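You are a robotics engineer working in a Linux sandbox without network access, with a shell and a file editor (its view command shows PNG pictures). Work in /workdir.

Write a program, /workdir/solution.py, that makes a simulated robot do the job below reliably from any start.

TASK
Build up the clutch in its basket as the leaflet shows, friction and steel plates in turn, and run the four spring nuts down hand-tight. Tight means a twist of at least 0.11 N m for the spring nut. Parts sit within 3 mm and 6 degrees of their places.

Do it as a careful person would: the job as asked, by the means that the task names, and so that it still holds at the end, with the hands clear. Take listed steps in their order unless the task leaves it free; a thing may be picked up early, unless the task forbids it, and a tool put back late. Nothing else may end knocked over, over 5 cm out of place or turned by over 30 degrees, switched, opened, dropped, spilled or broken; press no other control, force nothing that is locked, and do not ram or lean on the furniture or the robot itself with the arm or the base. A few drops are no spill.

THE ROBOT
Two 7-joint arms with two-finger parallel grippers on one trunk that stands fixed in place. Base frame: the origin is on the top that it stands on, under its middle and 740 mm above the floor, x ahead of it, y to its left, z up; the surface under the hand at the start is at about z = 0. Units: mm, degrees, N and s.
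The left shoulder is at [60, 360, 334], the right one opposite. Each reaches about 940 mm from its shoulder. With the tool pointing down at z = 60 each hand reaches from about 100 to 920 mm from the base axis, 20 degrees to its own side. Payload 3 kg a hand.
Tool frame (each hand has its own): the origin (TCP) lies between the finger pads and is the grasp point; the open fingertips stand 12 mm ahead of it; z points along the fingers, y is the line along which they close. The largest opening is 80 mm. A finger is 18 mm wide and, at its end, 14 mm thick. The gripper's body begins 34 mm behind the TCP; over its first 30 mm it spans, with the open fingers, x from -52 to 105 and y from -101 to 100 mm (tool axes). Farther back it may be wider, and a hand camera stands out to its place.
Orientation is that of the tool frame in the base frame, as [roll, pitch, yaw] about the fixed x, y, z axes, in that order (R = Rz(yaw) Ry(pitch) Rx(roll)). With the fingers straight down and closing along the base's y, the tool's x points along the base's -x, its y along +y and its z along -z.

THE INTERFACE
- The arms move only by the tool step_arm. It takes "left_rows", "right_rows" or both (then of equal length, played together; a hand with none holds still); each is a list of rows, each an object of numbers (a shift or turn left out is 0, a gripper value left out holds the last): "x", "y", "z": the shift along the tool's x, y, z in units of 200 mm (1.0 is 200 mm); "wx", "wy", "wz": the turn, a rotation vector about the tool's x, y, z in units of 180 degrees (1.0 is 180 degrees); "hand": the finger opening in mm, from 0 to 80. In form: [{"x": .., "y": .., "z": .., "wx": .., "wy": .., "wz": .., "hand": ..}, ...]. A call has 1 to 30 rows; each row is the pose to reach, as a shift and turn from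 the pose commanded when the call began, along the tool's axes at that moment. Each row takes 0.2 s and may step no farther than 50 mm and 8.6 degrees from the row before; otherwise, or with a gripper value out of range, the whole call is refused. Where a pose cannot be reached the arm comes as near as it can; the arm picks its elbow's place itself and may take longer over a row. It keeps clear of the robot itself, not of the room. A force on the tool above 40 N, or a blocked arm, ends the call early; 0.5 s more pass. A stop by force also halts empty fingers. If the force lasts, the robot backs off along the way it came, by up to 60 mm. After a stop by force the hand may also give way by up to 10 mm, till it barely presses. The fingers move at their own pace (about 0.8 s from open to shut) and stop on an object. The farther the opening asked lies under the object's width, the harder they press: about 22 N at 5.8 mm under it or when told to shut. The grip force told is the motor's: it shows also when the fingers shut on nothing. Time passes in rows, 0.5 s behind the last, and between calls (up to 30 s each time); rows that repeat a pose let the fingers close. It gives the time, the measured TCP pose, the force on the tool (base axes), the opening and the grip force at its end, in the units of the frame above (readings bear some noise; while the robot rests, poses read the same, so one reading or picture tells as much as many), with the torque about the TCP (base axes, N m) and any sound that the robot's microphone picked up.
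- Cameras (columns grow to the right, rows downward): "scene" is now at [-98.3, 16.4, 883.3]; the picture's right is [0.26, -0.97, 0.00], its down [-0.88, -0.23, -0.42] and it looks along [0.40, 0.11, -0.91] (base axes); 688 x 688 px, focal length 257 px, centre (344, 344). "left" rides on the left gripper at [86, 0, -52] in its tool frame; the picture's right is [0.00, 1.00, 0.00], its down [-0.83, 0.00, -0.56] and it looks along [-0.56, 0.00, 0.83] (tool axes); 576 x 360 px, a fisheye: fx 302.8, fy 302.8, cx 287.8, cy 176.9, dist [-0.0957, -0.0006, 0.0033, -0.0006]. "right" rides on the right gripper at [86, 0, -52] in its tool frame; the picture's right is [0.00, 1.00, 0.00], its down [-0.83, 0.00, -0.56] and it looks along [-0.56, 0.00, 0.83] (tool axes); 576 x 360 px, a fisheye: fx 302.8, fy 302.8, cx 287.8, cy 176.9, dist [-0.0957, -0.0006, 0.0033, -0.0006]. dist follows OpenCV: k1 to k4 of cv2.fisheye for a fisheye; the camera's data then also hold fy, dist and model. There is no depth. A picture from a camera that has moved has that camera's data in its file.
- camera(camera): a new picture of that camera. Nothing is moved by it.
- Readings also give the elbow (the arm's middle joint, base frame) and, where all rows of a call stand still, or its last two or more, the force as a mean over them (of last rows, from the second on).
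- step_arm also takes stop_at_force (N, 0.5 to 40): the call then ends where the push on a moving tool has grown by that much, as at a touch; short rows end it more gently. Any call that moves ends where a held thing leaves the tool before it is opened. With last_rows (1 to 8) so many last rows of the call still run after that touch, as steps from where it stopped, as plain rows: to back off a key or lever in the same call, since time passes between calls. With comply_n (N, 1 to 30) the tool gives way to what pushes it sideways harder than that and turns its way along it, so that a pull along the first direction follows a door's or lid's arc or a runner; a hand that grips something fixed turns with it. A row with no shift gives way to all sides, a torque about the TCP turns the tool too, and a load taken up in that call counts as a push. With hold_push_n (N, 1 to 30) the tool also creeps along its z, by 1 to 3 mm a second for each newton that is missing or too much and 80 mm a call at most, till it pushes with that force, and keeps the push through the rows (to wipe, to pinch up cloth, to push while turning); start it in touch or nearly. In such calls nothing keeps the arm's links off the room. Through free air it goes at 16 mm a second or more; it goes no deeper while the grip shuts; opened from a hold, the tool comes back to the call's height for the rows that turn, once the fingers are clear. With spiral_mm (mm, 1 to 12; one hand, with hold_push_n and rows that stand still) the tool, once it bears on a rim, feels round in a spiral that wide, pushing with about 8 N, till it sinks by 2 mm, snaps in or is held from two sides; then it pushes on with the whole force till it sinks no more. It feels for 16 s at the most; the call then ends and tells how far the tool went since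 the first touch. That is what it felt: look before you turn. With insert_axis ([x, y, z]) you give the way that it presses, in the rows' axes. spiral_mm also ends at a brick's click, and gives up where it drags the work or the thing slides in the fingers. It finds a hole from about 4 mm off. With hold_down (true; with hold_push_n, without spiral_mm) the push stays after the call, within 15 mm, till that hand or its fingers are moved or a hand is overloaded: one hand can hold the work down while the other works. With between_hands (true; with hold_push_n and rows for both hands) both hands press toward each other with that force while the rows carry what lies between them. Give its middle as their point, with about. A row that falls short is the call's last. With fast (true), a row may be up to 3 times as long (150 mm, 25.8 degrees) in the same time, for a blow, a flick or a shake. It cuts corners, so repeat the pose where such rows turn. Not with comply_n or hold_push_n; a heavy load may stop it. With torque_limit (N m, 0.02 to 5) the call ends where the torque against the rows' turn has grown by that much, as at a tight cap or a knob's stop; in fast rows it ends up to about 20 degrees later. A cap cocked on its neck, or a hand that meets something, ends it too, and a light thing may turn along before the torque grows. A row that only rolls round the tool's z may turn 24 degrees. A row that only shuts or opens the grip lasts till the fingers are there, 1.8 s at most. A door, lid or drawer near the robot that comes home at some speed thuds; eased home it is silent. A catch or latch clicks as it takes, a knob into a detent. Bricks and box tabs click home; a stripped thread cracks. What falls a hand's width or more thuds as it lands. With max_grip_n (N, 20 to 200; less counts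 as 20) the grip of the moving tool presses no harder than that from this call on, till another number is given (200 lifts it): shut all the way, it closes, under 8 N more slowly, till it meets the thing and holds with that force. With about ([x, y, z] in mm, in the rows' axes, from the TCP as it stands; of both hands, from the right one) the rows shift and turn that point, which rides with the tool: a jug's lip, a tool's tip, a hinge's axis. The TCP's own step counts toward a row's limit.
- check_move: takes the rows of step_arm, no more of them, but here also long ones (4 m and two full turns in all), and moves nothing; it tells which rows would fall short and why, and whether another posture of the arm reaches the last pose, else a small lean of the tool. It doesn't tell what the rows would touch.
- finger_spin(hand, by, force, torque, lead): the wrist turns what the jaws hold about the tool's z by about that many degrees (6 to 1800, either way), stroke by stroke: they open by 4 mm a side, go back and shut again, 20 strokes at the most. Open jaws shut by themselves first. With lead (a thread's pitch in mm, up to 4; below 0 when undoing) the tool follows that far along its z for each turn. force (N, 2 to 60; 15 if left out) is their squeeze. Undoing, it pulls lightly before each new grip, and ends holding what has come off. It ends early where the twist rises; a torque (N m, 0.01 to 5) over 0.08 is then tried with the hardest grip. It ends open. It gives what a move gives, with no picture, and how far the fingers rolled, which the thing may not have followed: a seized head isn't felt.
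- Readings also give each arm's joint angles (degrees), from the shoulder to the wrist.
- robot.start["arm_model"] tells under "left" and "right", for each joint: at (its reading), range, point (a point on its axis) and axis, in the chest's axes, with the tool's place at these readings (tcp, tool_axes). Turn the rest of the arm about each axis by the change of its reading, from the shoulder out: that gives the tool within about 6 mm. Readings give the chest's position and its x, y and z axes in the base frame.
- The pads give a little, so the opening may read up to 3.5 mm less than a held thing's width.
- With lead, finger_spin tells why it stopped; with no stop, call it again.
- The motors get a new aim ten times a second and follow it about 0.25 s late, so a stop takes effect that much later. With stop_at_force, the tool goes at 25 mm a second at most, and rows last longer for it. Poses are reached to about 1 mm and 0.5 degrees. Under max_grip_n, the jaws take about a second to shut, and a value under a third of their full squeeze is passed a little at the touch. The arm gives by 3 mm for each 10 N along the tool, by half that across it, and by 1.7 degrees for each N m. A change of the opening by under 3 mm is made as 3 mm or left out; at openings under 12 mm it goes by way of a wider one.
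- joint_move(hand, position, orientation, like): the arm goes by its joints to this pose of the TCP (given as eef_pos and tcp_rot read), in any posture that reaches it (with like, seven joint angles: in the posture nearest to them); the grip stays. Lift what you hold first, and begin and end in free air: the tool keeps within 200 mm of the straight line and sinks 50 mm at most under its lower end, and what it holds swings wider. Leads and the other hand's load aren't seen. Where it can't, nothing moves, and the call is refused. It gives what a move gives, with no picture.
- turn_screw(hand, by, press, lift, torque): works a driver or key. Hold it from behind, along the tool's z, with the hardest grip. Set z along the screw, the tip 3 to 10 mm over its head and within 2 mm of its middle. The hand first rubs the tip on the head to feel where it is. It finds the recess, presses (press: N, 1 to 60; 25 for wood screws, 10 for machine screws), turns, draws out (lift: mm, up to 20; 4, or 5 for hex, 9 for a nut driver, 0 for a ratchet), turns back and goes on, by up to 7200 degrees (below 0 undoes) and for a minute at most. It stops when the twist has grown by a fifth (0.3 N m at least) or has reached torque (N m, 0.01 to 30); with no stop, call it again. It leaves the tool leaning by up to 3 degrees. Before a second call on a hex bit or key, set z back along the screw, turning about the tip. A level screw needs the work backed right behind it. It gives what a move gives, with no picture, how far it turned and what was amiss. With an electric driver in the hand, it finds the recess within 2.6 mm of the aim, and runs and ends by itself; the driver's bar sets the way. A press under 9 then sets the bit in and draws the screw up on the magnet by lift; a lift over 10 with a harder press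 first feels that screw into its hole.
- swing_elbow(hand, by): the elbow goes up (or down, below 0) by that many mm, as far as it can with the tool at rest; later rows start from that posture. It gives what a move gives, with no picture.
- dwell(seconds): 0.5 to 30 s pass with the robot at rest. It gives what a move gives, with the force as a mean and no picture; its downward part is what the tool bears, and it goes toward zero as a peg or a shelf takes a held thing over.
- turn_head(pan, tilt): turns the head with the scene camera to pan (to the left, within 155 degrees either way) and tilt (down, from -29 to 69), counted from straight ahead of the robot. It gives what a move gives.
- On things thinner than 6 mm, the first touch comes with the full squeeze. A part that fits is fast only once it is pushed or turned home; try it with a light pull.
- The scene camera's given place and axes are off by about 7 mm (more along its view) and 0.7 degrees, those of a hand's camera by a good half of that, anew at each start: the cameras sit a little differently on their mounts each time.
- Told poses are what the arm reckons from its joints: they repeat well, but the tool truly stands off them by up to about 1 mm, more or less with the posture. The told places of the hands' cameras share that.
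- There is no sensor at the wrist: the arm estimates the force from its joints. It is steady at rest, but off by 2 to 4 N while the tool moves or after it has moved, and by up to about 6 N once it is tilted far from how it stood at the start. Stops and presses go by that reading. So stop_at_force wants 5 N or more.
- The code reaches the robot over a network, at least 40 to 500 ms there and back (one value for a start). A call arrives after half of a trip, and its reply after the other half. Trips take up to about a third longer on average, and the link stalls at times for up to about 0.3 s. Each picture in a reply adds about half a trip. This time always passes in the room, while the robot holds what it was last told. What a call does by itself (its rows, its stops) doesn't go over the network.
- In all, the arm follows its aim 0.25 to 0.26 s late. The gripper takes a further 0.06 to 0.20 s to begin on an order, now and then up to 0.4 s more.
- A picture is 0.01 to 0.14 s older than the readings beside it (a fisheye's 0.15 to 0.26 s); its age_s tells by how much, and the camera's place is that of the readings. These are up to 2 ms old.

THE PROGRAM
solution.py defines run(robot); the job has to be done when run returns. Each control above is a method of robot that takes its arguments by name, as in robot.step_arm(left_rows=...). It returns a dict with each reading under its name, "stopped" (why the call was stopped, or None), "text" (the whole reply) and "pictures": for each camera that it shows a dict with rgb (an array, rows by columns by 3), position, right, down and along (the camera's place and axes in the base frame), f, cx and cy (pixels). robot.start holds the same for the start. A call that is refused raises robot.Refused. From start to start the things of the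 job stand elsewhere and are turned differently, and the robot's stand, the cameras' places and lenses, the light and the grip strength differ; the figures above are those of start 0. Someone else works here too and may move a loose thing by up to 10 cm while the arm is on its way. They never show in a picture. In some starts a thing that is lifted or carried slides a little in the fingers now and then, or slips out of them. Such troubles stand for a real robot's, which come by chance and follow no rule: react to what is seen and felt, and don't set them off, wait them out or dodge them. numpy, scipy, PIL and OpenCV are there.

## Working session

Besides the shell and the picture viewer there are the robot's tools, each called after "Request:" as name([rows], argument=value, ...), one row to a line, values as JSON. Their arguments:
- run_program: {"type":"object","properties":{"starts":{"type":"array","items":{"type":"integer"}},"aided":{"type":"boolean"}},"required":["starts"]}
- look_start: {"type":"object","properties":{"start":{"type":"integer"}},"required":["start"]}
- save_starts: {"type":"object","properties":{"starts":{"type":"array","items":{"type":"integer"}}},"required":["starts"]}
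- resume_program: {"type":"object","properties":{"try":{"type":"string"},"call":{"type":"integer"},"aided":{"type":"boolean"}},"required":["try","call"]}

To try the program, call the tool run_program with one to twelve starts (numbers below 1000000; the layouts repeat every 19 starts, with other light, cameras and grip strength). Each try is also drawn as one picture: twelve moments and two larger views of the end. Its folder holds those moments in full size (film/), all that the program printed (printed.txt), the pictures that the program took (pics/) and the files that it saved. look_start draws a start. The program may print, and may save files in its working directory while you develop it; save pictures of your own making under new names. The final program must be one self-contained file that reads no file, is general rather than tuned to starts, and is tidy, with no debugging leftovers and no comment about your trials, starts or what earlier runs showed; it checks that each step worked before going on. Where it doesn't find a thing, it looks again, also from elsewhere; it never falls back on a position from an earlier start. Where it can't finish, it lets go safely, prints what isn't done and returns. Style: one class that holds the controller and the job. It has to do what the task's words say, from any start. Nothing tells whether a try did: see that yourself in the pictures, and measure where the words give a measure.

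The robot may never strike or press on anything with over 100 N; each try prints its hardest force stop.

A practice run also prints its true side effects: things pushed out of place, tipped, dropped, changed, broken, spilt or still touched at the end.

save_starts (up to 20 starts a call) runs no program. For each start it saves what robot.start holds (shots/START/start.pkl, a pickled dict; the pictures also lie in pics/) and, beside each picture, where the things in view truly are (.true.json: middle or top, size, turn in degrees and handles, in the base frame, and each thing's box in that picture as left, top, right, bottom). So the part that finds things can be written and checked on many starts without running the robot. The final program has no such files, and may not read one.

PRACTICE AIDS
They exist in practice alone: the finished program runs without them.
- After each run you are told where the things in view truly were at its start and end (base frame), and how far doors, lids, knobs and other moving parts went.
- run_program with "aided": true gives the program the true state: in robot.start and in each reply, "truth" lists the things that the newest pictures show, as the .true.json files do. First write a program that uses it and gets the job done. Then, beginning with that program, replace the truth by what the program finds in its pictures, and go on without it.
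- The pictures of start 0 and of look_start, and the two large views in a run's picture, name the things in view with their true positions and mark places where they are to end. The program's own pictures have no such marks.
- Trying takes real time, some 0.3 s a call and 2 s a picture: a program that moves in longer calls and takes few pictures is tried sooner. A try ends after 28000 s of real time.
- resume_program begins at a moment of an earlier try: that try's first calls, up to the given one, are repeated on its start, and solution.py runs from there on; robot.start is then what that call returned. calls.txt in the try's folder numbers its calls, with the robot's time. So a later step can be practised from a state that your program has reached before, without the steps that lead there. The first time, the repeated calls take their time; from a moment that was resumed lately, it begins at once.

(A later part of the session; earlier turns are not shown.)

```bash
cd /workdir; cat src/e_job.py
```

```text
class ClutchJob:
    """The controller of both arms and the job: find each part, fetch it, fit it and check that it sits."""

    def __init__(self, robot):
        self.robot, self.state = robot, robot.start
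        self.aim = {hand: self.told(hand) for hand in PARKS}
        self.base = {hand: np.add(robot.start['arm_model'][hand]['point'][0], robot.start['chest position'])
                     for hand in PARKS}
        self.mount = {hand: np.eye(4) for hand in PARKS}
        self.parked = set()
        self.site = None
        self.floor = np.zeros(MAP_SIZE, np.float32)
        self.seen_site = {}
        self.loose = []
        self.last_seen = {}
        self.fallen = set()
        self.misses = []
        self.fitted = []
        self.load = None

    # ------------------------------------------------------------ moving

    def told(self, hand):
        T = pose(*self.state[f'{hand}_eef_pos'])
        T[:3, :3] = Rotation.from_euler('xyz', self.state[f'{hand}_tcp_rot'], degrees=True).as_matrix()
        return T

    def width(self, hand):
        return self.state[f'{hand}_grip_width']

    def obey(self, hand, reply):
        """Takes over the reply to a call in which the robot chose the hand's way itself."""
        self.state = reply
        self.aim[hand] = self.told(hand)

    def rows(self, hand, path, opening=None):
        extra = {} if opening is None else {'hand': float(np.clip(opening, 0, 80))}
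        changes = [numbers(inverse(self.aim[hand]) @ T) / np.repeat([200, 180], 3) for T in path]
        return {f'{hand}_rows': [dict(zip(('x', 'y', 'z', 'wx', 'wy', 'wz'), c.tolist()), **extra) for c in changes]}

    def move(self, hand, *goals, pace=40.0, opening=None, rest=0, **options):
        """Goes straight from goal to goal, pace mm a row; tells whether the hand got through."""
        path = line([self.aim[hand], *goals], pace)
        path += path[-1:] * rest
        self.parked.discard(hand)
        for rows in (path[i:i + 30] for i in range(0, len(path), 30)):
            self.state = self.robot.step_arm(**self.rows(hand, rows, opening), **options)
            told, passed = self.told(hand), [self.aim[hand], *rows]
            lag = numbers(inverse(rows[-1]) @ told)
            if self.state['stopped']:
                self.aim[hand] = min(line(passed, 0.2), key=lambda T: np.linalg.norm(T[:3, 3] - told[:3, 3]))
                return False
            if np.abs(lag).max() > 2.5 and any('out of reach' in key for key in self.state):
                self.aim[hand] = told
                return False
            # Rows count from the pose last commanded, which is never told: the readings keep its estimate true.
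            whole, last = (np.linalg.norm(T[:3, 3] - rows[-1][:3, 3]) for T in (passed[0], passed[-2]))
            settled = whole > 3 and last < 13
            self.aim[hand] = rows[-1] @ pose(*lag * 0.5 * settled)
        return True

    def press(self, hand, goals, force, **options):
        """Goes through the poses while the hand pushes along its fingers; the arm gives, so its aim ends deeper."""
        rows = self.rows(hand, line([self.aim[hand], *goals], 10))
        self.obey(hand, self.robot.step_arm(**rows, hold_push_n=force, **options))
        self.aim[hand] = self.aim[hand] @ pose(z=ARM_GIVE * force)

    def rise(self, hand, by, **options):
        return self.move(hand, nudged(self.aim[hand], 0, 0, by), **options)

    def set_fingers(self, hand, opening):
        self.move(hand, self.aim[hand], opening=opening)

    def around(self, hand, T):
        """A pose as distance and bearing from the arm's base, height, the wrist's turn from that bearing, and pitch."""
        x, y = T[:2, 3] - self.base[hand][:2]
        bearing, fingers = np.degrees(np.arctan2(y, x)), (pose(rz=-heading(T)) @ T)[:3, 2]
        return np.array([np.hypot(x, y), bearing, T[2, 3], wrap(MIRROR[hand] * (heading(T) - bearing) - 45) + 45,
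                         np.degrees(np.arctan2(-fingers[0], -fingers[2]))])

    def from_around(self, hand, distance, bearing, z, turn, pitch):
        x, y = self.base[hand][:2] + distance * pose(rz=bearing)[:2, 0]
        return tool(x, y, z, bearing + MIRROR[hand] * turn, pitch)

    def arc(self, hand, first, last, pace):
        """Poses from one to the other that swing round the arm's base and keep the wrist within its range."""
        a, b = self.around(hand, first), self.around(hand, last)
        if first is self.aim[hand]:
            wound = -self.state[f'{hand}_joint angles'][6]
            a[3] = wound + wrap(a[3] - wound)
        change = np.abs(b - a)
        length = np.linalg.norm([change[0], np.radians(change[1]) * max(a[0], b[0]), change[2]])
        count = int(max(length, 5 * np.hypot((b - a) @ [0, 1, 0, MIRROR[hand], 0], change[4])) / pace) + 1
        return [self.from_around(hand, *p) for p in np.linspace(a, b, count + 1)[1:-1]] + [last]

    def travel(self, hand, goal, opening=None):
        """Goes up, over to above the goal and down to it, no higher than the things on the way demand."""
        heights = self.heights()
        heights = widened(heights * (heights < TRUNK), 12)
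        body = np.vstack([hand_points(w) for w in (self.width(hand), opening or self.width(hand))])
        if self.load is not None:
            body = np.vstack([body, carry(self.load.held, PARTS[self.load.kind].points)])
        path = [self.aim[hand], *self.arc(hand, self.aim[hand], goal, 32)]
        need = np.array([np.clip(12 - room(heights, T, body), 0, 200) for T in path])
        index = np.arange(len(path))
        need = np.maximum(need, np.maximum(need[np.maximum(index - 1, 0)], need[np.minimum(index + 1, index[-1])]))
        lifts = np.max(need - 14 * abs(index[:, None] - index), axis=1)
        path = [nudged(T, 0, 0, lift) for T, lift in zip(path, lifts)]
        if lifts[0] > 10 and not self.move(hand, path[0], pace=25 if self.load is None else 12):
            return False
        return self.move(hand, *path[1:], path[-1], goal, opening=opening, rest=1)

    def can_reach(self, hand, goals, opening):
        """Whether the arm can go through these poses, if need be after taking up a fresh posture."""
        self.make_way(hand)
        if np.abs(self.state[f'{hand}_joint angles'])[[2, 4]].max() > 55:
            self.park(hand)
        path = [T for first, last in zip([self.aim[hand], *goals], goals) for T in self.arc(hand, first, last, 200)]
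        try:
            if 'every row is in reach' in self.robot.check_move(**self.rows(hand, path[-30:], opening))['text']:
                return True
        except self.robot.Refused:
            pass
        if hand in self.parked:
            return False
        self.park(hand)
        return self.can_reach(hand, goals, opening)

    def park(self, hand):
        """Takes the hand out of the way and gives the arm its plain posture, with the elbow up."""
        if hand in self.parked:
            return
        home, (_, bearing, _, turn, _) = self.from_around(hand, *PARKS[hand]), PARKS[hand]
        if not self.travel(hand, home):
            self.rise(hand, max(230 - self.aim[hand][2, 3], 0), pace=20)
        if self.aim[hand][2, 3] > 150:
            angles = Rotation.from_matrix(home[:3, :3]).as_euler('xyz', degrees=True).tolist()
            with suppress(self.robot.Refused):
                self.obey(hand, self.robot.joint_move(hand=hand, position=home[:3, 3].tolist(), orientation=angles,
                                                      like=[MIRROR[hand] * bearing, -25, 0, 140, 0, 65, -turn]))
        self.parked.add(hand)

    def make_way(self, hand):
        self.park('left' if hand == 'right' else 'right')

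    # ------------------------------------------------------------ what is where

    def set_site(self, basket):
        """Fixes the frame of the basket's axis at table height, and with it the map of the board."""
        self.site = pose(*basket[:2, 3], rz=wrap(heading(basket), 90))
        self.seen_site = dict.fromkeys(PARKS, self.site)
        self.fitted = [Record(kind='basket', pose=pose(z=PARTS['basket'].height / 2))]
        self.floor[:] = 0
        for x0, x1, y0, y1, top in BOXES:
            paint(self.floor, carry(self.site, block(x0, x1, y0, y1, 0, 0, 1000)), top)
        for x, y, radius, top in POSTS:
            paint(self.floor, carry(self.site, circle(x, y, radius)), top)
        paint(self.floor, carry(self.site, block(-70, 70, -70, 70, 0, 0, 1000)), 26)
        paint(self.floor, carry(self.site, circle(0, 0, 69)), 42)
        paint(self.floor, circle(0, 0, 52), TRUNK)
        paint(self.floor, block(-150, 800, -750, -468, 0, 0, 2000), 140)

    def to_do(self):
        return STEPS[len(self.fitted[1:]):]

    def solids(self):
        return [(PARTS[thing.kind], self.site @ thing.pose) for thing in self.fitted]

    def heights(self, *ignore):
        """The height map of the board with all that stands on it."""
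        heights = self.floor.copy()
        for part, T in self.solids():
            faces = carry(T, part.faces)
            np.maximum.at(heights, cells(faces), np.float32(faces[:, 2]))
        for thing in [t for t in self.loose if not any(t is other for other in ignore)]:
            points = carry(thing.pose, PARTS[thing.kind].points)
            for top in np.unique(np.ceil(points[:, 2])) if PARTS[thing.kind].radius > 30 else [points[:, 2].max()]:
                paint(heights, points[points[:, 2] > top - 1] if PARTS[thing.kind].radius > 30 else points, top)
        return heights

    # ------------------------------------------------------------ seeing

    def look(self, hand):
        picture = self.robot.camera(camera=hand)['pictures'][hand]
        view = prepare(picture, CAMERA @ self.mount[hand], self.width(hand))
        view.eye, view.hand = inverse(view.told @ self.mount[hand]), hand
        return view

    def look_from(self, hand, lookout):
        self.make_way(hand)
        self.travel(hand, self.from_around(hand, *lookout), opening=80)
        return self.look(hand)

    def find_basket(self, views):
        part, found = PARTS['basket'], []
        for view in views:
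            plane = ground(view, level=25)
            for (x, y, _), _ in list(zip(*seeds(plane, part, plane.known)))[:2]:
                guesses = [pose(x, y, part.height / 2, rz=yaw) for yaw in range(-20, 21, 5)]
                _, T = max((match(view, part, T, 24, (-12, -4, 4, 12), 2.6) for T in guesses), key=lambda m: m[0])
                share, T = refine(view, part, T, (5, 5, 5, 0.5, 0.5, 3), 5)
                found.append((share * np.mean(in_sight(view, carry(view.eye @ T, part.points))), T))
        share, T = max(found, key=lambda f: f[0], default=(0, None))
        return T if share > 0.25 else None

    def calibrate(self, hand):
        """Finds how the camera sits on the hand, from pictures of the basket all round."""
        distance, bearing = self.around(hand, self.site)[:2]
        distance = max(distance, 350)
        for higher in (0, 25):
            views = [self.look_from(hand, (distance, bearing, z + higher, turn, pitch))
                     for z, turn, pitch in ((135, 0, 30), (130, -80, 0), (120, 45, 0), (145, 160, 0))]
            if self.solve_mount(hand, views):
                return views
        raise RuntimeError(f'the {hand} camera cannot be set up on the basket')

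    def solve_mount(self, hand, views):
        part, basket = PARTS['basket'], self.site @ self.fitted[0].pose
        matrix, vector = [], []
        for view in views:
            view.eye = inverse(view.told)
            seen = refine(view, part, match(view, part, basket, 24, range(-16, 17, 4), 3)[1], (4, 4, 4, 1, 1, 2), 5)[1]
            matrix.append(np.c_[-view.told[:3, :3], np.eye(3)[:, :2]])
            vector.append(seen[:3, 3] - basket[:3, 3])
        first = np.linalg.lstsq(np.vstack(matrix), np.concatenate(vector), rcond=None)[0]
        mount, basket = pose(*first[:3]), nudged(basket, *first[3:])

        def placed(x, i):
            """x: the changes of the mount (6), of the basket (4) and of each picture's own pose (6 each)."""
            camera = views[i].told @ pose(*x[10 + 6 * i:16 + 6 * i]) @ mount @ pose(*x[:6])
            return inverse(camera) @ nudged(basket, *x[6:9], 0, 0, x[9])

        spread = [3] * 3 + [0.5] * 3 + [2, 2, 0.5, 2] + ([0.35] * 3 + [0.1] * 3) * len(views)
        for reach in (7, 3):
            x, shares = fit([(view, part, partial(placed, i=i), ()) for i, view in enumerate(views)], spread, reach)
            mount, basket = mount @ pose(*x[:6]), nudged(basket, *x[6:9], 0, 0, x[9])
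        if shares.min() < 0.3:
            return False
        self.mount[hand] = mount
        if hand == 'right':
            self.set_site(basket)
        return True

    def locate(self, view, kind, point, reach, votes=None):
        """The likeliest way in which a part of this kind lies on the line of sight to a point low down on it.

        One picture can mislead about a slim part: the votes of earlier ones for each of its ways count, too.
        """
        part, camera, tries = PARTS[kind], inverse(view.eye)[:3, 3], []
        near = height_at(self.floor, np.vstack([circle(*point[:2], r) for r in np.arange(0, part.radius + 15, 3)]))
        turns = [way for way in ways(kind) if part.slim or kind in self.fallen or lean(way) < 1]
        for level in np.intersect1d(near, [0, BOARD, RACK][:2 + (part.radius > 15)]):
            for index, way in enumerate(turns):
                up = -foot(part, way)
                x, y, _ = camera + (point - camera) * (level + min(up, 12) - camera[2]) / (point[2] - camera[2])
                score, T = match(view, part, pose(x, y, level + up) @ way, reach)
                tries.append((score - 0.3 * self.misfit(part, T), index, T))
        count = 2 + 4 * (kind in self.fallen) if part.radius > 15 else 4 if votes is None else len(turns)
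        shares, poses = np.zeros(len(turns)), {}
        for _, index, T in sorted(tries, key=lambda t: -t[0])[:count]:
            share, T = refine(view, part, T, (2, 2, 0.3, 0.3, 0.3, 6))
            share -= 0.15 * self.misfit(part, T) + 0.05 * (lean(T) > 135)
            if share > shares[index]:
                shares[index], poses[index] = share, T
        if not poses:
            return Record(share=0)
        votes = shares + (0 if votes is None or part.radius > 15 else 0.6 * votes)
        best = max(poses, key=lambda index: votes[index])
        return Record(kind=kind, pose=poses[best], share=shares[best], votes=votes, stray=False,
                      range=np.linalg.norm(poses[best][:3, 3] - camera))

    def misfit(self, part, T):
        """Whether the part would float over the board's map or be sunk into it."""
        points = carry(T, part.points)
        under = height_at(self.floor, points if part.radius > 15 else T[:3, 3] + circle(0, 0, 3)).max()
        sunk = height_at(self.floor, T[:3, 3] + 0.7 * (points - T[:3, 3])) > foot(part, T) + 3
        return under < foot(part, T) - 3 or np.mean(sunk) > 0.06

    def listed(self, kind):
        return [thing for thing in self.loose if thing.kind == kind]

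    def missing(self, kind):
        return sum(step.kind == kind for step in self.to_do()) - len(self.listed(kind))

    def recheck(self, view, thing):
        """Finds a known thing anew in a picture, or else strikes it off the list."""
        part = PARTS[thing.kind]
        if thing.stray:
            share, T = refine(view, part, thing.pose, (0.7, 0.7, 0.7, 1, 1, 1), 3, self.solids())
            found = Record(share=share, pose=T)
        else:
            point = thing.pose[:3, 3] - [0, 0, max(part.height / 2 - 12, 0)]
            found = self.locate(view, thing.kind, point, 6, thing.votes)
        if found.share > (0.16 if lean(thing.pose) > 45 or thing.stray else 0.24):
            vars(thing).update(vars(found))
        else:
            self.forget(thing)

    def notice(self, view, wanted=None):
        """Brings the list of loose things up to date with a picture."""
        camera = inverse(view.eye)[:3, 3]
        for thing in list(self.loose):
            distance = np.linalg.norm(thing.pose[:3, 3] - camera)
            if thing is wanted or distance < 0.75 * thing.range and self.clear_view(view, thing):
                self.recheck(view, thing)
        for large in (True, False):
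            kinds = {s.kind for s in self.to_do() if (PARTS[s.kind].radius > 15) == large}
            if any(self.missing(kind) > 0 for kind in kinds):
                self.discover(view, [kind for kind in PARTS if kind in kinds], large)

    def discover(self, view, kinds, large):
        """Lists things of these kinds that a picture shows beside the known ones; a blot goes to its best match."""
        plane, offers = ground(view), []
        free = self.unexplained(view, plane.points, large)
        for kind in kinds:
            for point, likeness in list(zip(*seeds(plane, PARTS[kind], free)))[:7]:
                if np.mean(plane.known[np.linalg.norm(plane.points - point, axis=-1) < PARTS[kind].radius + 3]) > 0.85:
                    found = self.locate(view, kind, point, 8)
                    if found.share > 0.25 and found.share + likeness > PARTS[kind].proof:
                        offers.append((found.share + likeness, found))
        for _, found in sorted(offers, key=lambda offer: -offer[0]):
            radius = PARTS[found.kind].radius
            close = [t for t in self.loose if apart(t.pose, found.pose) < max(radius, PARTS[t.kind].radius) + 4]
            if all(PARTS[t.kind].radius < radius - 10 for t in close):
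                self.loose = [t for t in self.loose if not any(t is c for c in close)] + [found]
                found.votes *= 0
                self.recheck(view, found)

    def forget(self, thing):
        self.loose = [t for t in self.loose if t is not thing]

    def clear_view(self, view, thing):
        """Whether the thing, if it is still there, shows well in the picture."""
        others = [(PARTS[t.kind], view.eye @ t.pose) for t in self.loose if 0 < apart(t.pose, thing.pose) < 120]
        others.append((PARTS['basket'], view.eye @ self.site @ self.fitted[0].pose))
        sight = thing.pose[:3, 3] - inverse(view.eye)[:3, 3]
        points = carry(view.eye @ thing.pose, PARTS[thing.kind].points)
        return -sight[2] > 0.55 * np.linalg.norm(sight) and np.mean(in_sight(view, points, others)) > 0.9

    def unexplained(self, view, points, large):
        """Which points lie in the work area and are not hidden by a known thing (with large: by a large one)."""
        taken = np.zeros_like(view.valid)
        things = [(PARTS[t.kind], t.pose) for t in self.loose if PARTS[t.kind].radius > 15 or not large]
        for part, T in things + self.solids():
            pixels = project(view, carry(view.eye @ T, part.points[::3]))
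            pixels = pixels[np.abs(pixels - [view.cx, view.cy]).max(1) < 2 * view.f]
            if len(pixels):
                cv2.fillConvexPoly(taken, cv2.convexHull(np.int32(pixels)), 1)
        free = sample(taken, project(view, carry(view.eye, points)), cv2.INTER_NEAREST) == 0
        free &= (height_at(self.floor, points) < 22) & (points[..., 0] > 0) & (points[..., 1] < 660)
        for middle, radius in [(base[:2], 92) for base in self.base.values()] + [((0, 0), 75)]:
            free &= np.linalg.norm(points[..., :2] - middle, axis=-1) > radius
        return free
```

```bash
cd /workdir; sed -n 1,330p src/f_work.py
```

```text
    def survey(self):
        """Finds the basket, sets up both cameras on it and lists the loose parts."""
        views = [self.look_from('right', lookout) for lookout in LOOKOUTS['right']]
        basket = self.find_basket(views[::-1][:2])
        for lookout in MORE_LOOKOUTS['right']:
            if basket is None:
                basket = self.find_basket([self.look_from('right', lookout)])
        if basket is None:
            raise RuntimeError('the basket is not to be found')
        self.set_site(basket)
        views += self.calibrate('right')[:1]
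        views += [self.look_from('left', lookout) for lookout in LOOKOUTS['left']] + self.calibrate('left')[:1]
        self.take_stock(views)

    def take_stock(self, views):
        """Lists the loose parts afresh; the tall ones have to be known before a hand goes low."""
        self.loose = []
        for view in views:
            view.eye = inverse(view.told @ self.mount[view.hand])
            self.notice(view)
        for kind in ('hub', 'pressure plate'):
            if self.missing(kind) > 0:
                self.search(kind)

    def search(self, kind):
        """Looks round, beginning where one was seen last, until a loose part of this kind is known."""
        lookouts = [(hand, lookout) for hand in PARKS for lookout in LOOKOUTS[hand] + MORE_LOOKOUTS[hand]]
        near = self.last_seen.get(kind, self.site @ pose(y=250 if PARTS[kind].radius > 50 else -300))
        lookouts.sort(key=lambda at: apart(self.from_around(at[0], *at[1]) @ CAMERA, near)
                      + 150 * (at[0] in self.parked))
        if self.missing(kind) > 0 and apart(near, self.site) < 80 + PARTS[kind].radius:
            self.find_stray(kind)
        for hand, lookout in lookouts:
            if not self.listed(kind):
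                self.notice(self.look_from(hand, lookout))
        if not self.listed(kind):
            self.find_stray(kind)
        return self.listed(kind)

    def find_stray(self, kind, seat=None):
        """Looks for a part that has fallen on or against the assembly; lists it, unless it is right over the seat."""
        part, reach = PARTS[kind], 95 + 1.2 * PARTS[kind].radius
        distance, bearing = self.around('right', self.site)[:2]
        self.loose = [t for t in self.loose if t.kind != kind or apart(t.pose, self.site) > reach]
        if self.missing(kind) <= 0:
            return False
        views = [self.look_from('right', (max(distance, 350), bearing, 185, turn, pitch))
                 for turn, pitch in ((0, 20), (-80, 0), (70, 0), (160, 0))]
        share, T = seek(views, kind, rests(part, self.heights(), self.site[:3, 3], reach), self.solids())
        if share < 0.25 or seat is not None and apart(T, seat) < 5 and lean(T) < 15:
            return False
        self.loose = [t for t in self.loose if apart(t.pose, T) > part.radius or t.pose[2, 3] < foot(part, T)]
        self.loose.append(Record(kind=kind, pose=T, range=0, stray=True))
        return True

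    # ------------------------------------------------------------ planning

    def strain(self, hand, T, opening=20):
        """A rough cost of a pose for the arm; infinite where it is plainly out of reach."""
        fingers, turn = T[:3, 2], self.around(hand, T)[3]
        to_shoulder = self.base[hand] - T[:3, 3] + 207 * fingers
        aside = to_shoulder - (to_shoulder @ fingers) * fingers
        to_shoulder -= 88 * aside / np.linalg.norm(aside)
        stretch, level = np.linalg.norm(to_shoulder), np.hypot(*to_shoulder[:2])
        gap = min(np.linalg.norm(carry(T, point) - [*base[:2], FOOT_HEIGHT]) - distance
                  for point, distance in KEEP_OFF + [((0, side * (opening / 2 + 15), -10), 136) for side in (-1, 1)]
                  for base in self.base.values())
        if not (215 < stretch < 700 and -105 < turn < 195 and gap > -6):
            return np.inf
        forearm = np.arctan2(to_shoulder[2], level) + np.arccos((stretch ** 2 + 47600) / (786 * stretch))
        wrist = 78 + np.degrees(np.arcsin(fingers[:2] @ to_shoulder[:2] / level) - forearm)
        if wrist < -10:
            return np.inf
        return (12 * ((turn - 35) / 120) ** 2 + 0.4 * max(260 - stretch, stretch - 640, 0) + max(18 - wrist, 0)
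                + 1.5 * max(12 - gap, 0) + 12 * max(1 - gap, 0) + 14 * (hand == 'left'))

    def level(self, thing):
        """The pose that a thing's grasps are laid out on; the hand then leans with the thing."""
        return levelled(PARTS[thing.kind], thing.pose) if thing.stray else thing.pose

    def grasp(self, thing, heights, yaw, pitch, forth, aside):
        """One way to take a thing, or None where the hand has no room.

        forth, aside: how far the hand stands off the thing's middle, across the pads and along the way they shut.
        """
        part, grip, (x, y, z) = PARTS[thing.kind], GRIPS[thing.kind], thing.pose[:3, 3]
        width, tips, slack, level = grip.width, grip.tips, grip.slack, self.level(thing)
        off = abs(wrap(yaw - facing(level), 90))
        askew = 0.4 * off * lying(level)
        if thing.kind == 'lifter' and off < 22:
            width, askew = LIFTER_WAIST, 9.0
        if part.slim and lean(level) > 45 and abs(pose(rz=yaw)[:3, 1] @ level[:3, 2]) < 0.7:
            T, slack = tool(x, y, z, yaw, pitch) @ pose(z=-10.3), 2.0
        else:
            if lying(level):
                width, tips, slack = part.height, 3.0, 7.0
            corner = 8.6 * np.cos(np.radians(pitch)) + 9 * abs(np.sin(np.radians(pitch)))
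            low = np.clip(height_at(self.floor, level[:3, 3]), foot(part, level), foot(part, level) + 1.5)
            T = tool(x, y, low + tips + corner, yaw, pitch) @ pose(z=8.6 - TIP)
        T = thing.pose @ inverse(level) @ nudged(T, *forth * pose(rz=yaw)[:3, 0])
        if lean(T) < 115:
            return None
        for margin in (1, 0.5):
            opening = width + askew + margin * (grip.opening - grip.width) + 2 * abs(aside)
            body = np.vstack([hand_points(width), hand_points(opening)[len(PALM):]])
            lift = max(0.5 - room_behind(heights[0], T @ pose(y=aside), body), 0)
            if lift <= slack + 2.5 * thing.stray:
                held, T = inverse(nudged(T, 0, 0, lift)) @ thing.pose, nudged(T @ pose(y=aside), 0, 0, lift)
                tight = sum(room_behind(wider, T, body) < 0 for wider in heights[1:]) + 4 * (1 - margin)
                cost = 0.4 * abs(pitch) + 3 * lift + 12 * tight + 8 * askew + 5 * abs(forth) + 2 * abs(aside)
                return Record(pose=T, held=held, yaw=yaw, pitch=pitch, offset=(forth, aside), body=body, cost=cost,
                              opening=min(opening, 80), width=width + askew / 2, play=3 + askew / 2)
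        return None

    def grasps(self, thing, heights):
        """The ways in which either hand may take a thing, the best first."""
        part, level, found = PARTS[thing.kind], self.level(thing), []
        if lying(level):
            yaws = facing(level) + np.add.outer(range(0, 360, 90), (0, -22, 22)).ravel()
        else:
            spacing = 45 if thing.kind == 'lifter' else part.period or 15
            yaws = facing(level) + GRIPS[thing.kind].turn + np.arange(0, 360, spacing)
        steepest = 60 if part.radius < 15 or overturned(thing) else 40 * (thing.kind not in RINGS)
        styles = [(pitch, 0, 0) for pitch in PITCHES if abs(pitch) <= steepest]
        if part.slim and min(self.around(hand, level)[0] for hand in PARKS) < 135:
            # Close to an arm's foot, one finger may have to rake the thing in.
            styles += [(pitch, 0, aside) for pitch in PITCHES[4:7] for aside in (-18, 18)]
        if thing.stray and part.radius < 20:
            styles += [(pitch, forth, 0) for pitch in (0, 18, 30, -20) for forth in (-7.5, -4, 4, 7.5)]
        for yaw, (pitch, *offset) in product(yaws, styles):
            take = self.grasp(thing, heights, yaw, pitch, *offset)
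            for hand in PARKS if take else ():
                again = sum(miss.hand == hand and apart(miss.pose, take.pose) < 15 and abs(wrap(miss.yaw - yaw)) < 25
                            and abs(miss.pitch - pitch) < 12 for miss in self.misses)
                cost = take.cost + 40 * again + self.strain(hand, take.pose, take.opening)
                found.append(Record(**{**vars(take), 'cost': cost}, hand=hand, thing=thing))
        return sorted((take for take in found if take.cost < np.inf), key=lambda take: take.cost)

    def support(self, step):
        """The fitted part that locates a step's part."""
        return [thing for thing in self.fitted if thing.kind == step.on][-1]

    def seat(self, step, support):
        """A step's part in its place, given the pose of the part that locates it."""
        x, y, _ = carry(pose(*support[:2, 3], rz=heading(support)), [*step.place, 0])
        return pose(x, y, step.foot + PARTS[step.kind].height / 2, rz=heading(support))

    def hand_at(self, step, support, held, yaw):
        """The hand's pose, turned near yaw, that sets the held part in its place."""
        part, seat = PARTS[step.kind], self.seat(step, support)
        twist = heading(tool(0, 0, 0, yaw) @ held) - heading(seat)
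        return seat @ pose(rz=twist - (wrap(twist, part.period) if part.period else 0)) @ inverse(held)

    def way_in(self, step, take):
        """The hand's pose with the part in its place, for a part held upright from above.

        A smaller part that had fallen on the assembly gets none: it is first set down and looked at on the board.
        """
        doubtful = take.thing.stray and PARTS[step.kind].radius < 40
        if lean(take.held) < 174 or doubtful or step.kind == 'nut' and take.hand == 'left':
            return None
        support = self.seen_site[take.hand] @ self.support(step).pose
        goals = [self.hand_at(step, support, take.held, heading(self.site) + GRIPS[step.kind].turn + yaw)
                 for yaw in range(0, 360, 90)]
        goal = min(goals, key=lambda T: self.strain(take.hand, T))
        return goal if self.strain(take.hand, goal) < np.inf else None

    def spare_places(self, thing):
        """The nearest free places from which the right hand could take a thing from above."""
        part, turn, found = PARTS[thing.kind], heading(self.site) + GRIPS[thing.kind].turn, []
        for x, y, z in carry(self.site, SMALL_PLACES if part.radius < 40 else LARGE_PLACES):
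            there, margin = pose(x, y, z), max(part.radius + 12, 34)
            if (min(self.strain('right', tool(x, y, z + 30, turn + yaw)) for yaw in range(0, 360, 90)) < 10
                    and height_at(self.floor, circle(x, y, max(part.radius + 2, 16))).max() < z + 1
                    and all(apart(t.pose, there) > (30 if t is thing else PARTS[t.kind].radius + margin)
                            for t in self.loose)):
                found.append(there)
        return sorted(found, key=lambda there: apart(there, thing.pose))[:6]

    def way_down(self, take, heights, places, stand):
        """The hand's pose that sets a part down at one of the places, standing or lying.

        An overturned plate is stood just past its edge, so that it topples the right way up, or laid where it has room.
        """
        kind, part, best, least = take.thing.kind, PARTS[take.thing.kind], None, np.inf
        topple = stand and overturned(take.thing)
        if overturned(take.thing):
            tilts = [TOPPLING_LEAN if stand else 180]
        else:
            tilts = [90] if part.slim and not stand else [0, 180] if kind == 'spring' else [0]
        for pitch in TOPPLING_PITCHES if topple else PITCHES:
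            off = min(abs(lean(tool(0, 0, 0, 0, pitch) @ take.held) - tilt) for tilt in tilts)
            if off > (11 if part.radius < 10 else 5):
                continue
            for place, yaw in product(places, range(0, 360, 30 if part.radius < 30 else 15)):
                P = tool(0, 0, 0, yaw, pitch) @ take.held
                x, y = P[:2, 3] - 0.8 * part.radius * P[:2, 2] * topple
                T = tool(*place[:3, 3] - [x, y, foot(part, P)], yaw, pitch)
                outward = P[:3, 2] @ pose(rz=self.around('right', T)[1])[:3, 0]
                cost = (self.strain(take.hand, T) + 0.3 * abs(pitch) + 2 * off + 0.04 * apart(T, take.pose)
                        + (0 if stand else 40 * (1 - (abs(outward) if kind == 'spring' else outward)))
                        + (abs(wrap(heading(P) - heading(self.site), part.period)) if part.period else 0)
                        - 0.3 * apart(T, self.site) * overturned(take.thing))
                lift = max(1 - room_behind(heights, T, take.body), 0) if cost < least else np.inf
                if lift < 3 + 20 * topple and cost + 8 * lift < least:
                    best, least = nudged(T, 0, 0, lift), cost + 8 * lift
        return best

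    def maps(self, *ignore):
        heights = self.heights(*ignore)
        return [widened(heights, margin) for margin in (1, 3, 5)]

    def plan(self, things, step=None):
        """How to fit one of the things at once, else how to set it down better; None if none can be taken."""
        options = []
        for thing in things:
            heights, places = self.maps(thing), self.spare_places(thing)
            options += [(take, heights[2], places) for take in self.grasps(thing, heights)]
        options.sort(key=lambda option: option[0].cost)
        for aim in ('fit', 'stand', 'lay')[step is None:]:
            refused = []
            for take, heights, places in options:
                if sum(other.thing is take.thing and other.hand == take.hand for other in refused) > 15:
                    continue
                goal = self.way_in(step, take) if aim == 'fit' else self.way_down(take, heights, places, aim == 'stand')
                if goal is not None:
                    above = backed(take.pose, LOOK_HEIGHT)
                    if self.can_reach(take.hand, [above, take.pose, above, nudged(goal, 0, 0, 50), goal], take.opening):
                        return Record(**vars(take), aim=aim, goal=goal)
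                    refused.append(take)
        return None

    def plan_clearing(self, things):
        """How to take away the neighbour that is most in the way of the things."""
        def hindrance(other):
            gain = sum(len(self.grasps(t, self.maps(t, other))) - n for t, n in zip(things, counts) if t is not other)
            return gain - min(apart(t.pose, other.pose) for t in things if t is not other) / 200

        counts = [len(self.grasps(thing, self.maps(thing))) for thing in things]
        others = [t for t in self.loose if any(0 < apart(t.pose, wanted.pose) < 140 for wanted in things)]
        return next(filter(None, (self.plan([other]) for other in sorted(others, key=hindrance, reverse=True))), None)

    # ------------------------------------------------------------ handling

    def lower(self, hand, *goals, pace=2, force=6):
        """Feels down to the last of the poses; tells how far above it the hand has come to rest."""
        self.move(hand, *goals, pace=pace, stop_at_force=force)
        return self.told(hand)[2, 3] - goals[-1][2, 3]

    def holding(self, hand, play=3):
        return abs(self.width(hand) - self.load.width) < play

    def let_go(self, hand, rise=LOOK_HEIGHT):
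        self.set_fingers(hand, self.load.opening)
        self.load = None
        self.move(hand, backed(self.aim[hand], 12), backed(self.aim[hand], rise), pace=12, rest=1)

    def keeps_hold(self, hand):
        """Whether the load is still in the hand; if it has slipped out, looks for it below."""
        if self.load is not None and not self.holding(hand):
            self.last_seen[self.load.kind] = self.told(hand)
            self.fallen.add(self.load.kind)
            self.load.opening = 80
            self.let_go(hand, max(150 - self.aim[hand][2, 3], 12))
            self.notice(self.look(hand))
        return self.load is not None

    def bring(self, hand, goal):
        """Carries the load to a pose, at the second go from a fresh posture; tells whether it has arrived."""
        for _ in range(2):
            arrived = self.travel(hand, goal)
            if not self.keeps_hold(hand) or arrived:
                return self.load is not None
            self.park(hand)
            if not self.keeps_hold(hand):
                break
        return False

    def pick(self, plan):
        """Looks at the planned thing from close by and lifts it; tells whether the hand holds it."""
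        hand, thing, expected = plan.hand, plan.thing, plan.thing.pose
        self.last_seen[thing.kind] = expected
        self.misses.append(plan)
        if not self.travel(hand, backed(plan.pose, LOOK_HEIGHT), min(plan.opening + abs(plan.pitch) / 2, 80)):
            return False
        far = self.look(hand)
        self.notice(far, thing)
        if not any(t is thing for t in self.loose):
            return False
        period = (180 if thing.kind == 'spring' else 360) if lying(expected) else PARTS[thing.kind].period
        turn = wrap(facing(thing.pose) - facing(expected), period) if period else 0
        if apart(thing.pose, expected) > 12 or abs(turn) > 20 or abs(lean(thing.pose) - lean(expected)) > 45:
            self.misses.pop()
            return False
        take = self.grasp(thing, self.maps(thing), plan.yaw + turn, plan.pitch, *plan.offset)
        if take is None:
            return False
        self.move(hand, backed(take.pose, 30), opening=take.opening, pace=12, rest=1)
        self.forget(thing)
        if not self.grip(hand, thing, take, far):
            self.notice(self.look(hand))
            return False
        self.misses.pop()
        path = [backed(take.pose, 30)]
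        if thing.pose[2, 3] > 66 and PARTS[thing.kind].radius < 15 and apart(thing.pose, self.site) > 35:
            # A part that has fallen on the pressure plate is drawn out from under the lifter.
            out = 8 * (thing.pose - self.site)[:2, 3] / apart(thing.pose, self.site)
            path = [backed(take.pose, 7), *(nudged(backed(take.pose, rise), *out) for rise in (10, 30))]
        self.move(hand, *path, pace=12)
        return self.keeps_hold(hand)

    def grip(self, hand, thing, take, far):
        """Goes down round a thing and grips it; if that fails, goes up again empty."""
        if self.lower(hand, *[backed(take.pose, rise) for rise in (4.5, 3, 1.5, 0)], pace=4) > 1.6:
            self.move(hand, backed(take.pose, LOOK_HEIGHT), pace=12, rest=1)
            return False
        self.set_fingers(hand, 0 if take.opening > take.width else take.width + 9)
        self.load = Record(kind=thing.kind, width=take.width, opening=take.opening, origin=take.pose, hand=hand)
        if not self.holding(hand, take.play):
            self.let_go(hand)
            return False
        self.load.width = self.width(hand)
        self.load.held = self.measure_hold(far, self.look(hand), PARTS[thing.kind], thing.pose)
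        return True

    def measure_hold(self, far, near, part, seen):
        """The part's pose in the hand, from the pictures before and after gripping; the fingers have centred it."""
        hand = self.told(near.hand)
        held = inverse(hand) @ seen
        centring = pose(y=-held[1, 3])
```

```bash
cd /workdir; sed -n 330,600p src/f_work.py
```

```text
        centring = pose(y=-held[1, 3])

        def before(x):
            return hand @ nudged(held, *x[:6])

        def after(x):
            return nudged(centring @ held, x[0] + x[6], x[7], x[2], x[3], x[4], x[5] + x[8])

        sights = [(far, part, lambda x: far.eye @ before(x), ()),
                  (near, part, lambda x: near.eye @ hand @ after(x), ())]
        return after(fit(sights, (1.5, 1.5, 0.7, 0.4, 0.4, 1.5, 0.2 + 0.5 * (part.radius > 30), 0.5, 2))[0])

    def has_slid(self, view):
        """Whether the picture shows the load slid down or twisted in the fingers; if so, books its new hold."""
        part, hand = PARTS[self.load.kind], self.told(view.hand)
        tries = [match(view, part, nudged(hand @ self.load.held, rz=twist), 1.5, np.arange(-14, 1))
                 for twist in ((-6, -3, 0, 3, 6) if part.period else (0,))]
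        share, T = refine(view, part, max(tries, key=lambda found: found[0])[1], (0.7, 0.7, 1.5, 2.5, 2.5, 2), 3.5)
        slid = share > refine(view, part, hand @ self.load.held, HOLD_SPREAD, 3.5)[0] + 0.08
        if slid:
            self.load.held = inverse(hand) @ T
        return slid

    def set_down(self, hand, goal):
        """Carries the load to a free place and leaves it there."""
        kind = self.load.kind
        if not self.bring(hand, backed(goal, 20)):
            return
        gap = self.lower(hand, nudged(goal, 0, 0, -0.5))
        if not self.keeps_hold(hand) or gap > 2 and not self.state['stopped']:
            return
        thing = Record(kind=kind, pose=self.told(hand) @ self.load.held, range=0, stray=False)
        thing.votes = np.array([0.15 * (way[:3, 2] @ thing.pose[:3, 2] > 0.9) for way in ways(kind)])
        self.load.opening += 8 * (PARTS[kind].radius < 10)
        self.let_go(hand)
        self.last_seen[kind] = thing.pose
        self.loose.append(thing)
        self.notice(self.look(hand), thing)

    def sight_assembly(self, view, kind, placed, spread):
        """Fits one part and the assembly to a picture; updates the assembly, gives the part's share and pose."""
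        site = self.seen_site[view.hand]
        guides = [thing for thing in self.fitted if any(thing.kind == step.on for step in STEPS)]
        solids = [(PARTS[t.kind], view.eye @ site @ t.pose, t) for t in self.fitted]
        solids.append((PARTS[kind], view.eye @ placed, None))

        def shifted(x):
            return nudged(site, *x[6:9], 0, 0, x[9])

        def moved(x, i):
            return nudged(guides[i].pose, *x[10 + 3 * i:12 + 3 * i], 0, 0, 0, x[12 + 3 * i])

        def sight(kind, thing, where):
            return view, PARTS[kind], lambda x: view.eye @ where(x), [(p, T) for p, T, t in solids if t is not thing]

        sights = [sight(kind, None, lambda x: nudged(placed, *x[:6]))]
        sights += [sight(t.kind, t, lambda x, i=i: shifted(x) @ moved(x, i)) for i, t in enumerate(guides)]
        x, shares = fit(sights, [*spread, 1.5, 1.5, 0.4, 0.7] + [0.01] * 3 + [0.2, 0.2, 0.5] * (len(guides) - 1), 3.5)
        self.seen_site[view.hand] = shifted(x)
        for i, thing in enumerate(guides):
            thing.pose = moved(x, i)
        return Record(pose=nudged(placed, *x[:6]), share=shares[0])

    def insert(self, hand, step, goal):
        """Brings the load over its place, lines it up by eye and feels it in; tells whether it is down."""
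        yaw, hover = heading(goal), step.entry + 4 - step.foot
        if not self.bring(hand, nudged(goal, 0, 0, ARRIVAL - step.foot)):
            return False
        for _ in range(3):
            self.move(hand, nudged(goal, 0, 0, hover), pace=5, stop_at_force=6, rest=1)
            if not self.keeps_hold(hand):
                return False
            view = self.look(hand)
            if self.has_slid(view) and step.kind == 'nut':
                break
            seen = self.sight_assembly(view, step.kind, self.told(hand) @ self.load.held, HOLD_SPREAD)
            self.load.held = inverse(self.told(hand)) @ seen.pose
            goal = self.hand_at(step, self.seen_site[hand] @ self.support(step).pose, self.load.held, yaw)
            # Where the fingertips would come down on the assembly, they stop short and the part drops the rest.
            rest = max(step.ledge + TIP + 1.5 - goal[2, 3], THREAD_LENGTH * (step.kind == 'nut'), 0)
            push = 2.5 * (rest == 0 or step.kind == 'nut')
            bottom = nudged(goal, 0, 0, rest - push)
            gap = self.lower(hand, nudged(goal, 0, 0, hover - 1.5), bottom, force=8) - push
            if gap > 1.8 and self.holding(hand):
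                gap = self.lower(hand, bottom, pace=1, force=13) - push
            if gap > 1.8 and self.holding(hand):
                self.press(hand, [self.aim[hand]] * 3, 8, spiral_mm=2.5)
                gap = self.told(hand)[2, 3] - goal[2, 3] - rest
            if gap <= 1.8:
                if gap < -0.8 and not push:
                    self.rise(hand, 1.3)
                return True
        self.move(hand, nudged(goal, 0, 0, ARRIVAL - step.foot), pace=8)
        return False

    def straddle(self, hand, goal):
        """Sets the open fingers straight round a nut again, from above if they have drifted off it."""
        if apart(self.aim[hand], goal) > 4 or self.width(hand) < GRIPS['nut'].width:
            self.rise(hand, 20, pace=6)
            self.move(hand, nudged(goal, 0, 0, 20), opening=26, rest=3)
        self.lower(hand, goal)

    def tighten(self, hand, step):
        """Runs the nut down till it has resisted twice and pulls it up with the hardest grip; tells if it resisted."""
        hub = self.seen_site[hand] @ self.support(step).pose
        (x, y, _), z, stops = self.seat(step, hub)[:3, 3], step.ledge + TIP + 3.5, 0
        for _ in range(10):
            if stops < 2:
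                self.obey(hand, self.robot.finger_spin(hand=hand, by=720, torque=NUT_TORQUE, lead=THREAD_PITCH))
                stops += 'twist' in (self.state['stopped'] or '')
                self.straddle(hand, tool(x, y, z, heading(self.aim[hand])))
        self.obey(hand, self.robot.finger_spin(hand=hand, by=150, force=60, torque=2 * NUT_TORQUE))
        self.straddle(hand, tool(x, y, z, heading(self.aim[hand])))
        if not stops:
            return False
        # For the last stroke one fingertip bears on the lifter's boss, which takes load off the nut.
        outward = np.degrees(np.arctan2(y - hub[1, 3], x - hub[0, 3]))
        yaw = min(outward + 90, outward - 90, key=lambda yaw: self.strain(hand, tool(x, y, z, yaw)))
        first, last = tool(x, y, z - 2, yaw + 40), tool(x, y, z - 2, yaw - 40)
        if self.move(hand, *self.arc(hand, self.aim[hand], nudged(first, 0, 0, 2), 35), first, opening=25, rest=1):
            self.set_fingers(hand, 0)
            self.press(hand, [first] * 4 + [last], 18)
        return True

    def sits(self, view, step):
        """Whether the picture shows the step's part in its place; if so, books it as fitted."""
        seat = self.seat(step, self.seen_site[view.hand] @ self.support(step).pose)
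        seen = self.sight_assembly(view, step.kind, seat, (0.8, 0.8, 1.5, 1.5, 1.5, 2))
        there, seat = inverse(self.seen_site[view.hand]) @ seen.pose, self.seat(step, self.support(step).pose)
        high, least = there[2, 3] - seat[2, 3], -1.1 if PARTS[step.kind].radius > 55 else -2
        if seen.share < 0.27 or apart(there, seat) > 2.5 or lean(there) > 4.5 or not least < high < 1.8:
            return False
        self.fitted.append(Record(kind=step.kind, pose=pose(*there[:2, 3], seat[2, 3], rz=heading(there))))
        return True

    def perched(self, view, step):
        """The step's part, if the picture shows it caught above its place (a nut: anywhere on its stud)."""
        part, site, least = PARTS[step.kind], self.seen_site[view.hand], -2 if step.kind == 'nut' else 1.5
        seat = self.seat(step, site @ self.support(step).pose)
        heights = np.arange(least, step.entry + 4 - step.foot, 2)
        tries = sorted((match(view, part, seat @ way, 6, heights) for way in ways(step.kind) if lean(way) < 1),
                       key=lambda found: -found[0])
        others = [(PARTS[t.kind], site @ t.pose) for t in self.fitted]
        share, T = max((refine(view, part, T, (1.5, 1.5, 2, 5, 5, 4), 4, others) for _, T in tries[:3]),
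                       key=lambda found: found[0])
        high, near = T[2, 3] - seat[2, 3], apart(T, seat) < 3 + part.radius / 8
        return Record(kind=step.kind, pose=T, high=high) if share > 0.3 and high > least and near else None

    def settle(self, hand, step, goal):
        """Lays the open fingertips on a caught plate and twists it to and fro till it drops."""
        top = nudged(goal, 0, 0, step.foot + PARTS[step.kind].height + TIP - goal[2, 3])
        self.move(hand, nudged(top, 0, 0, 30), opening=80, pace=10, rest=1)
        self.lower(hand, top)
        for turn in (12, -24, 12):
            self.press(hand, [nudged(self.aim[hand], rz=turn)] * 4, 6)
        self.move(hand, nudged(top, 0, 0, 30), pace=8)

    def take_again(self, hand, step, goal, thing, view):
        """Grips a part that is caught above its place as it was held before, tilted with it."""
        part, grip = PARTS[step.kind], GRIPS[step.kind]
        level = pose(*thing.pose[:3, 3], rz=heading(thing.pose))
        twist = wrap(heading(level) + grip.turn - heading(goal), part.period) if part.period and grip.turn else 0
        height = level[2, 3] - part.height / 2 + grip.tips + grip.slack / 2 + TIP
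        take = Record(pose=thing.pose @ inverse(level) @ tool(*level[:2, 3], height, heading(goal) + twist),
                      width=grip.width, play=3, opening=grip.opening)
        self.move(hand, nudged(take.pose, 0, 0, 20), opening=take.opening, pace=10, rest=1)
        return height - TIP > step.ledge and self.grip(hand, thing, take, view)

    def install(self, hand, step, goal):
        """Fits the load and makes sure of it; a part that is caught on the way in, or has slipped, is helped on."""
        on_thread = False
        for _ in range(4):
            firm = step.kind != 'nut'
            if self.load is not None and (on_thread or self.insert(hand, step, goal)):
                firm = firm or self.tighten(hand, step)
                self.let_go(hand, max(135 - self.aim[hand][2, 3], 30))
            elif self.load is not None or self.find_stray(step.kind, goal):
                return
            self.make_way(hand)
            for height, turn in ((135, 0), (150, 35), (150, -35)):
                self.travel(hand, nudged(goal, 0, 0, max(height - goal[2, 3], 30), 0, 0, turn))
                view = self.look(hand)
                if firm and self.sits(view, step):
                    return
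                self.notice(view)
                thing = self.perched(view, step)
                if thing is not None:
                    break
            else:
                self.find_stray(step.kind)
                return
            on_thread = step.kind == 'nut' and thing.high < THREAD_LENGTH + 1.5
            if not self.take_again(hand, step, goal, thing, view) and step.kind in RINGS:
                self.settle(hand, step, goal)

    # ------------------------------------------------------------ the job

    def work_on(self, step):
        """One go at a step: fits its part, or at least brings that nearer."""
        things = self.search(step.kind)
        if not things:
            raise RuntimeError(f'no {step.kind} is to be found')
        strays = [thing for thing in things if thing.stray]
        plan = self.plan(strays, step) or self.plan(things, step) or self.plan_clearing(things)
        if plan is None:
            raise RuntimeError(f'no {step.kind} can be taken')
        if not self.pick(plan):
            return
        if plan.aim == 'fit':
            self.install(plan.hand, step, plan.goal)
        else:
            self.set_down(plan.hand, plan.goal)
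        self.put_back()

    def put_back(self):
        """Empties the hand: what it still holds goes back to where it came from, or else straight down."""
        if self.load is not None and self.keeps_hold(self.load.hand):
            with suppress(self.robot.Refused):
                self.set_down(self.load.hand, self.load.origin)
        if self.load is not None:
            hand, self.last_seen[self.load.kind] = self.load.hand, self.told(self.load.hand)
            self.lower(hand, nudged(self.aim[hand], 0, 0, TIP - self.aim[hand][2, 3]), pace=4)
            self.let_go(hand)

    def start_afresh(self, step):
        """After a setback: looks over the board again, and sees whether the step's part is at its place after all."""
        self.take_stock([self.look_from(hand, lookout) for hand in PARKS for lookout in LOOKOUTS[hand]])
        grip, (x, y, _) = GRIPS[step.kind], self.seat(step, self.site @ self.support(step).pose)[:3, 3]
        goals = [tool(x, y, step.foot + grip.tips + TIP, heading(self.site) + grip.turn + yaw)
                 for yaw in range(0, 360, 90)]
        self.install('right', step, min(goals, key=partial(self.strain, 'right')))
        self.put_back()

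    def build(self):
        """Works through the steps that are left."""
        while steps := self.to_do():
            for _ in range(16):
                self.work_on(steps[0])
                if len(self.to_do()) < len(steps):
                    break
            else:
                raise RuntimeError(f'the {steps[0].kind} could not be fitted')

    def run(self):
        surveyed = False
        for _ in range(6):
            try:
                if surveyed:
                    self.start_afresh(self.to_do()[0])
                else:
                    self.survey()
                surveyed = True
                self.build()
                break
            except (RuntimeError, self.robot.Refused) as trouble:
                print(f'Setback: {trouble}.')
                self.put_back()
        for hand in PARKS:
            self.park(hand)
        if self.to_do():
            print('Not finished. Still to fit:', ', '.join(step.kind for step in self.to_do()))
        else:
            print('The clutch is built up and its nuts are tight.')


def run(robot):
    ClutchJob(robot).run()
```

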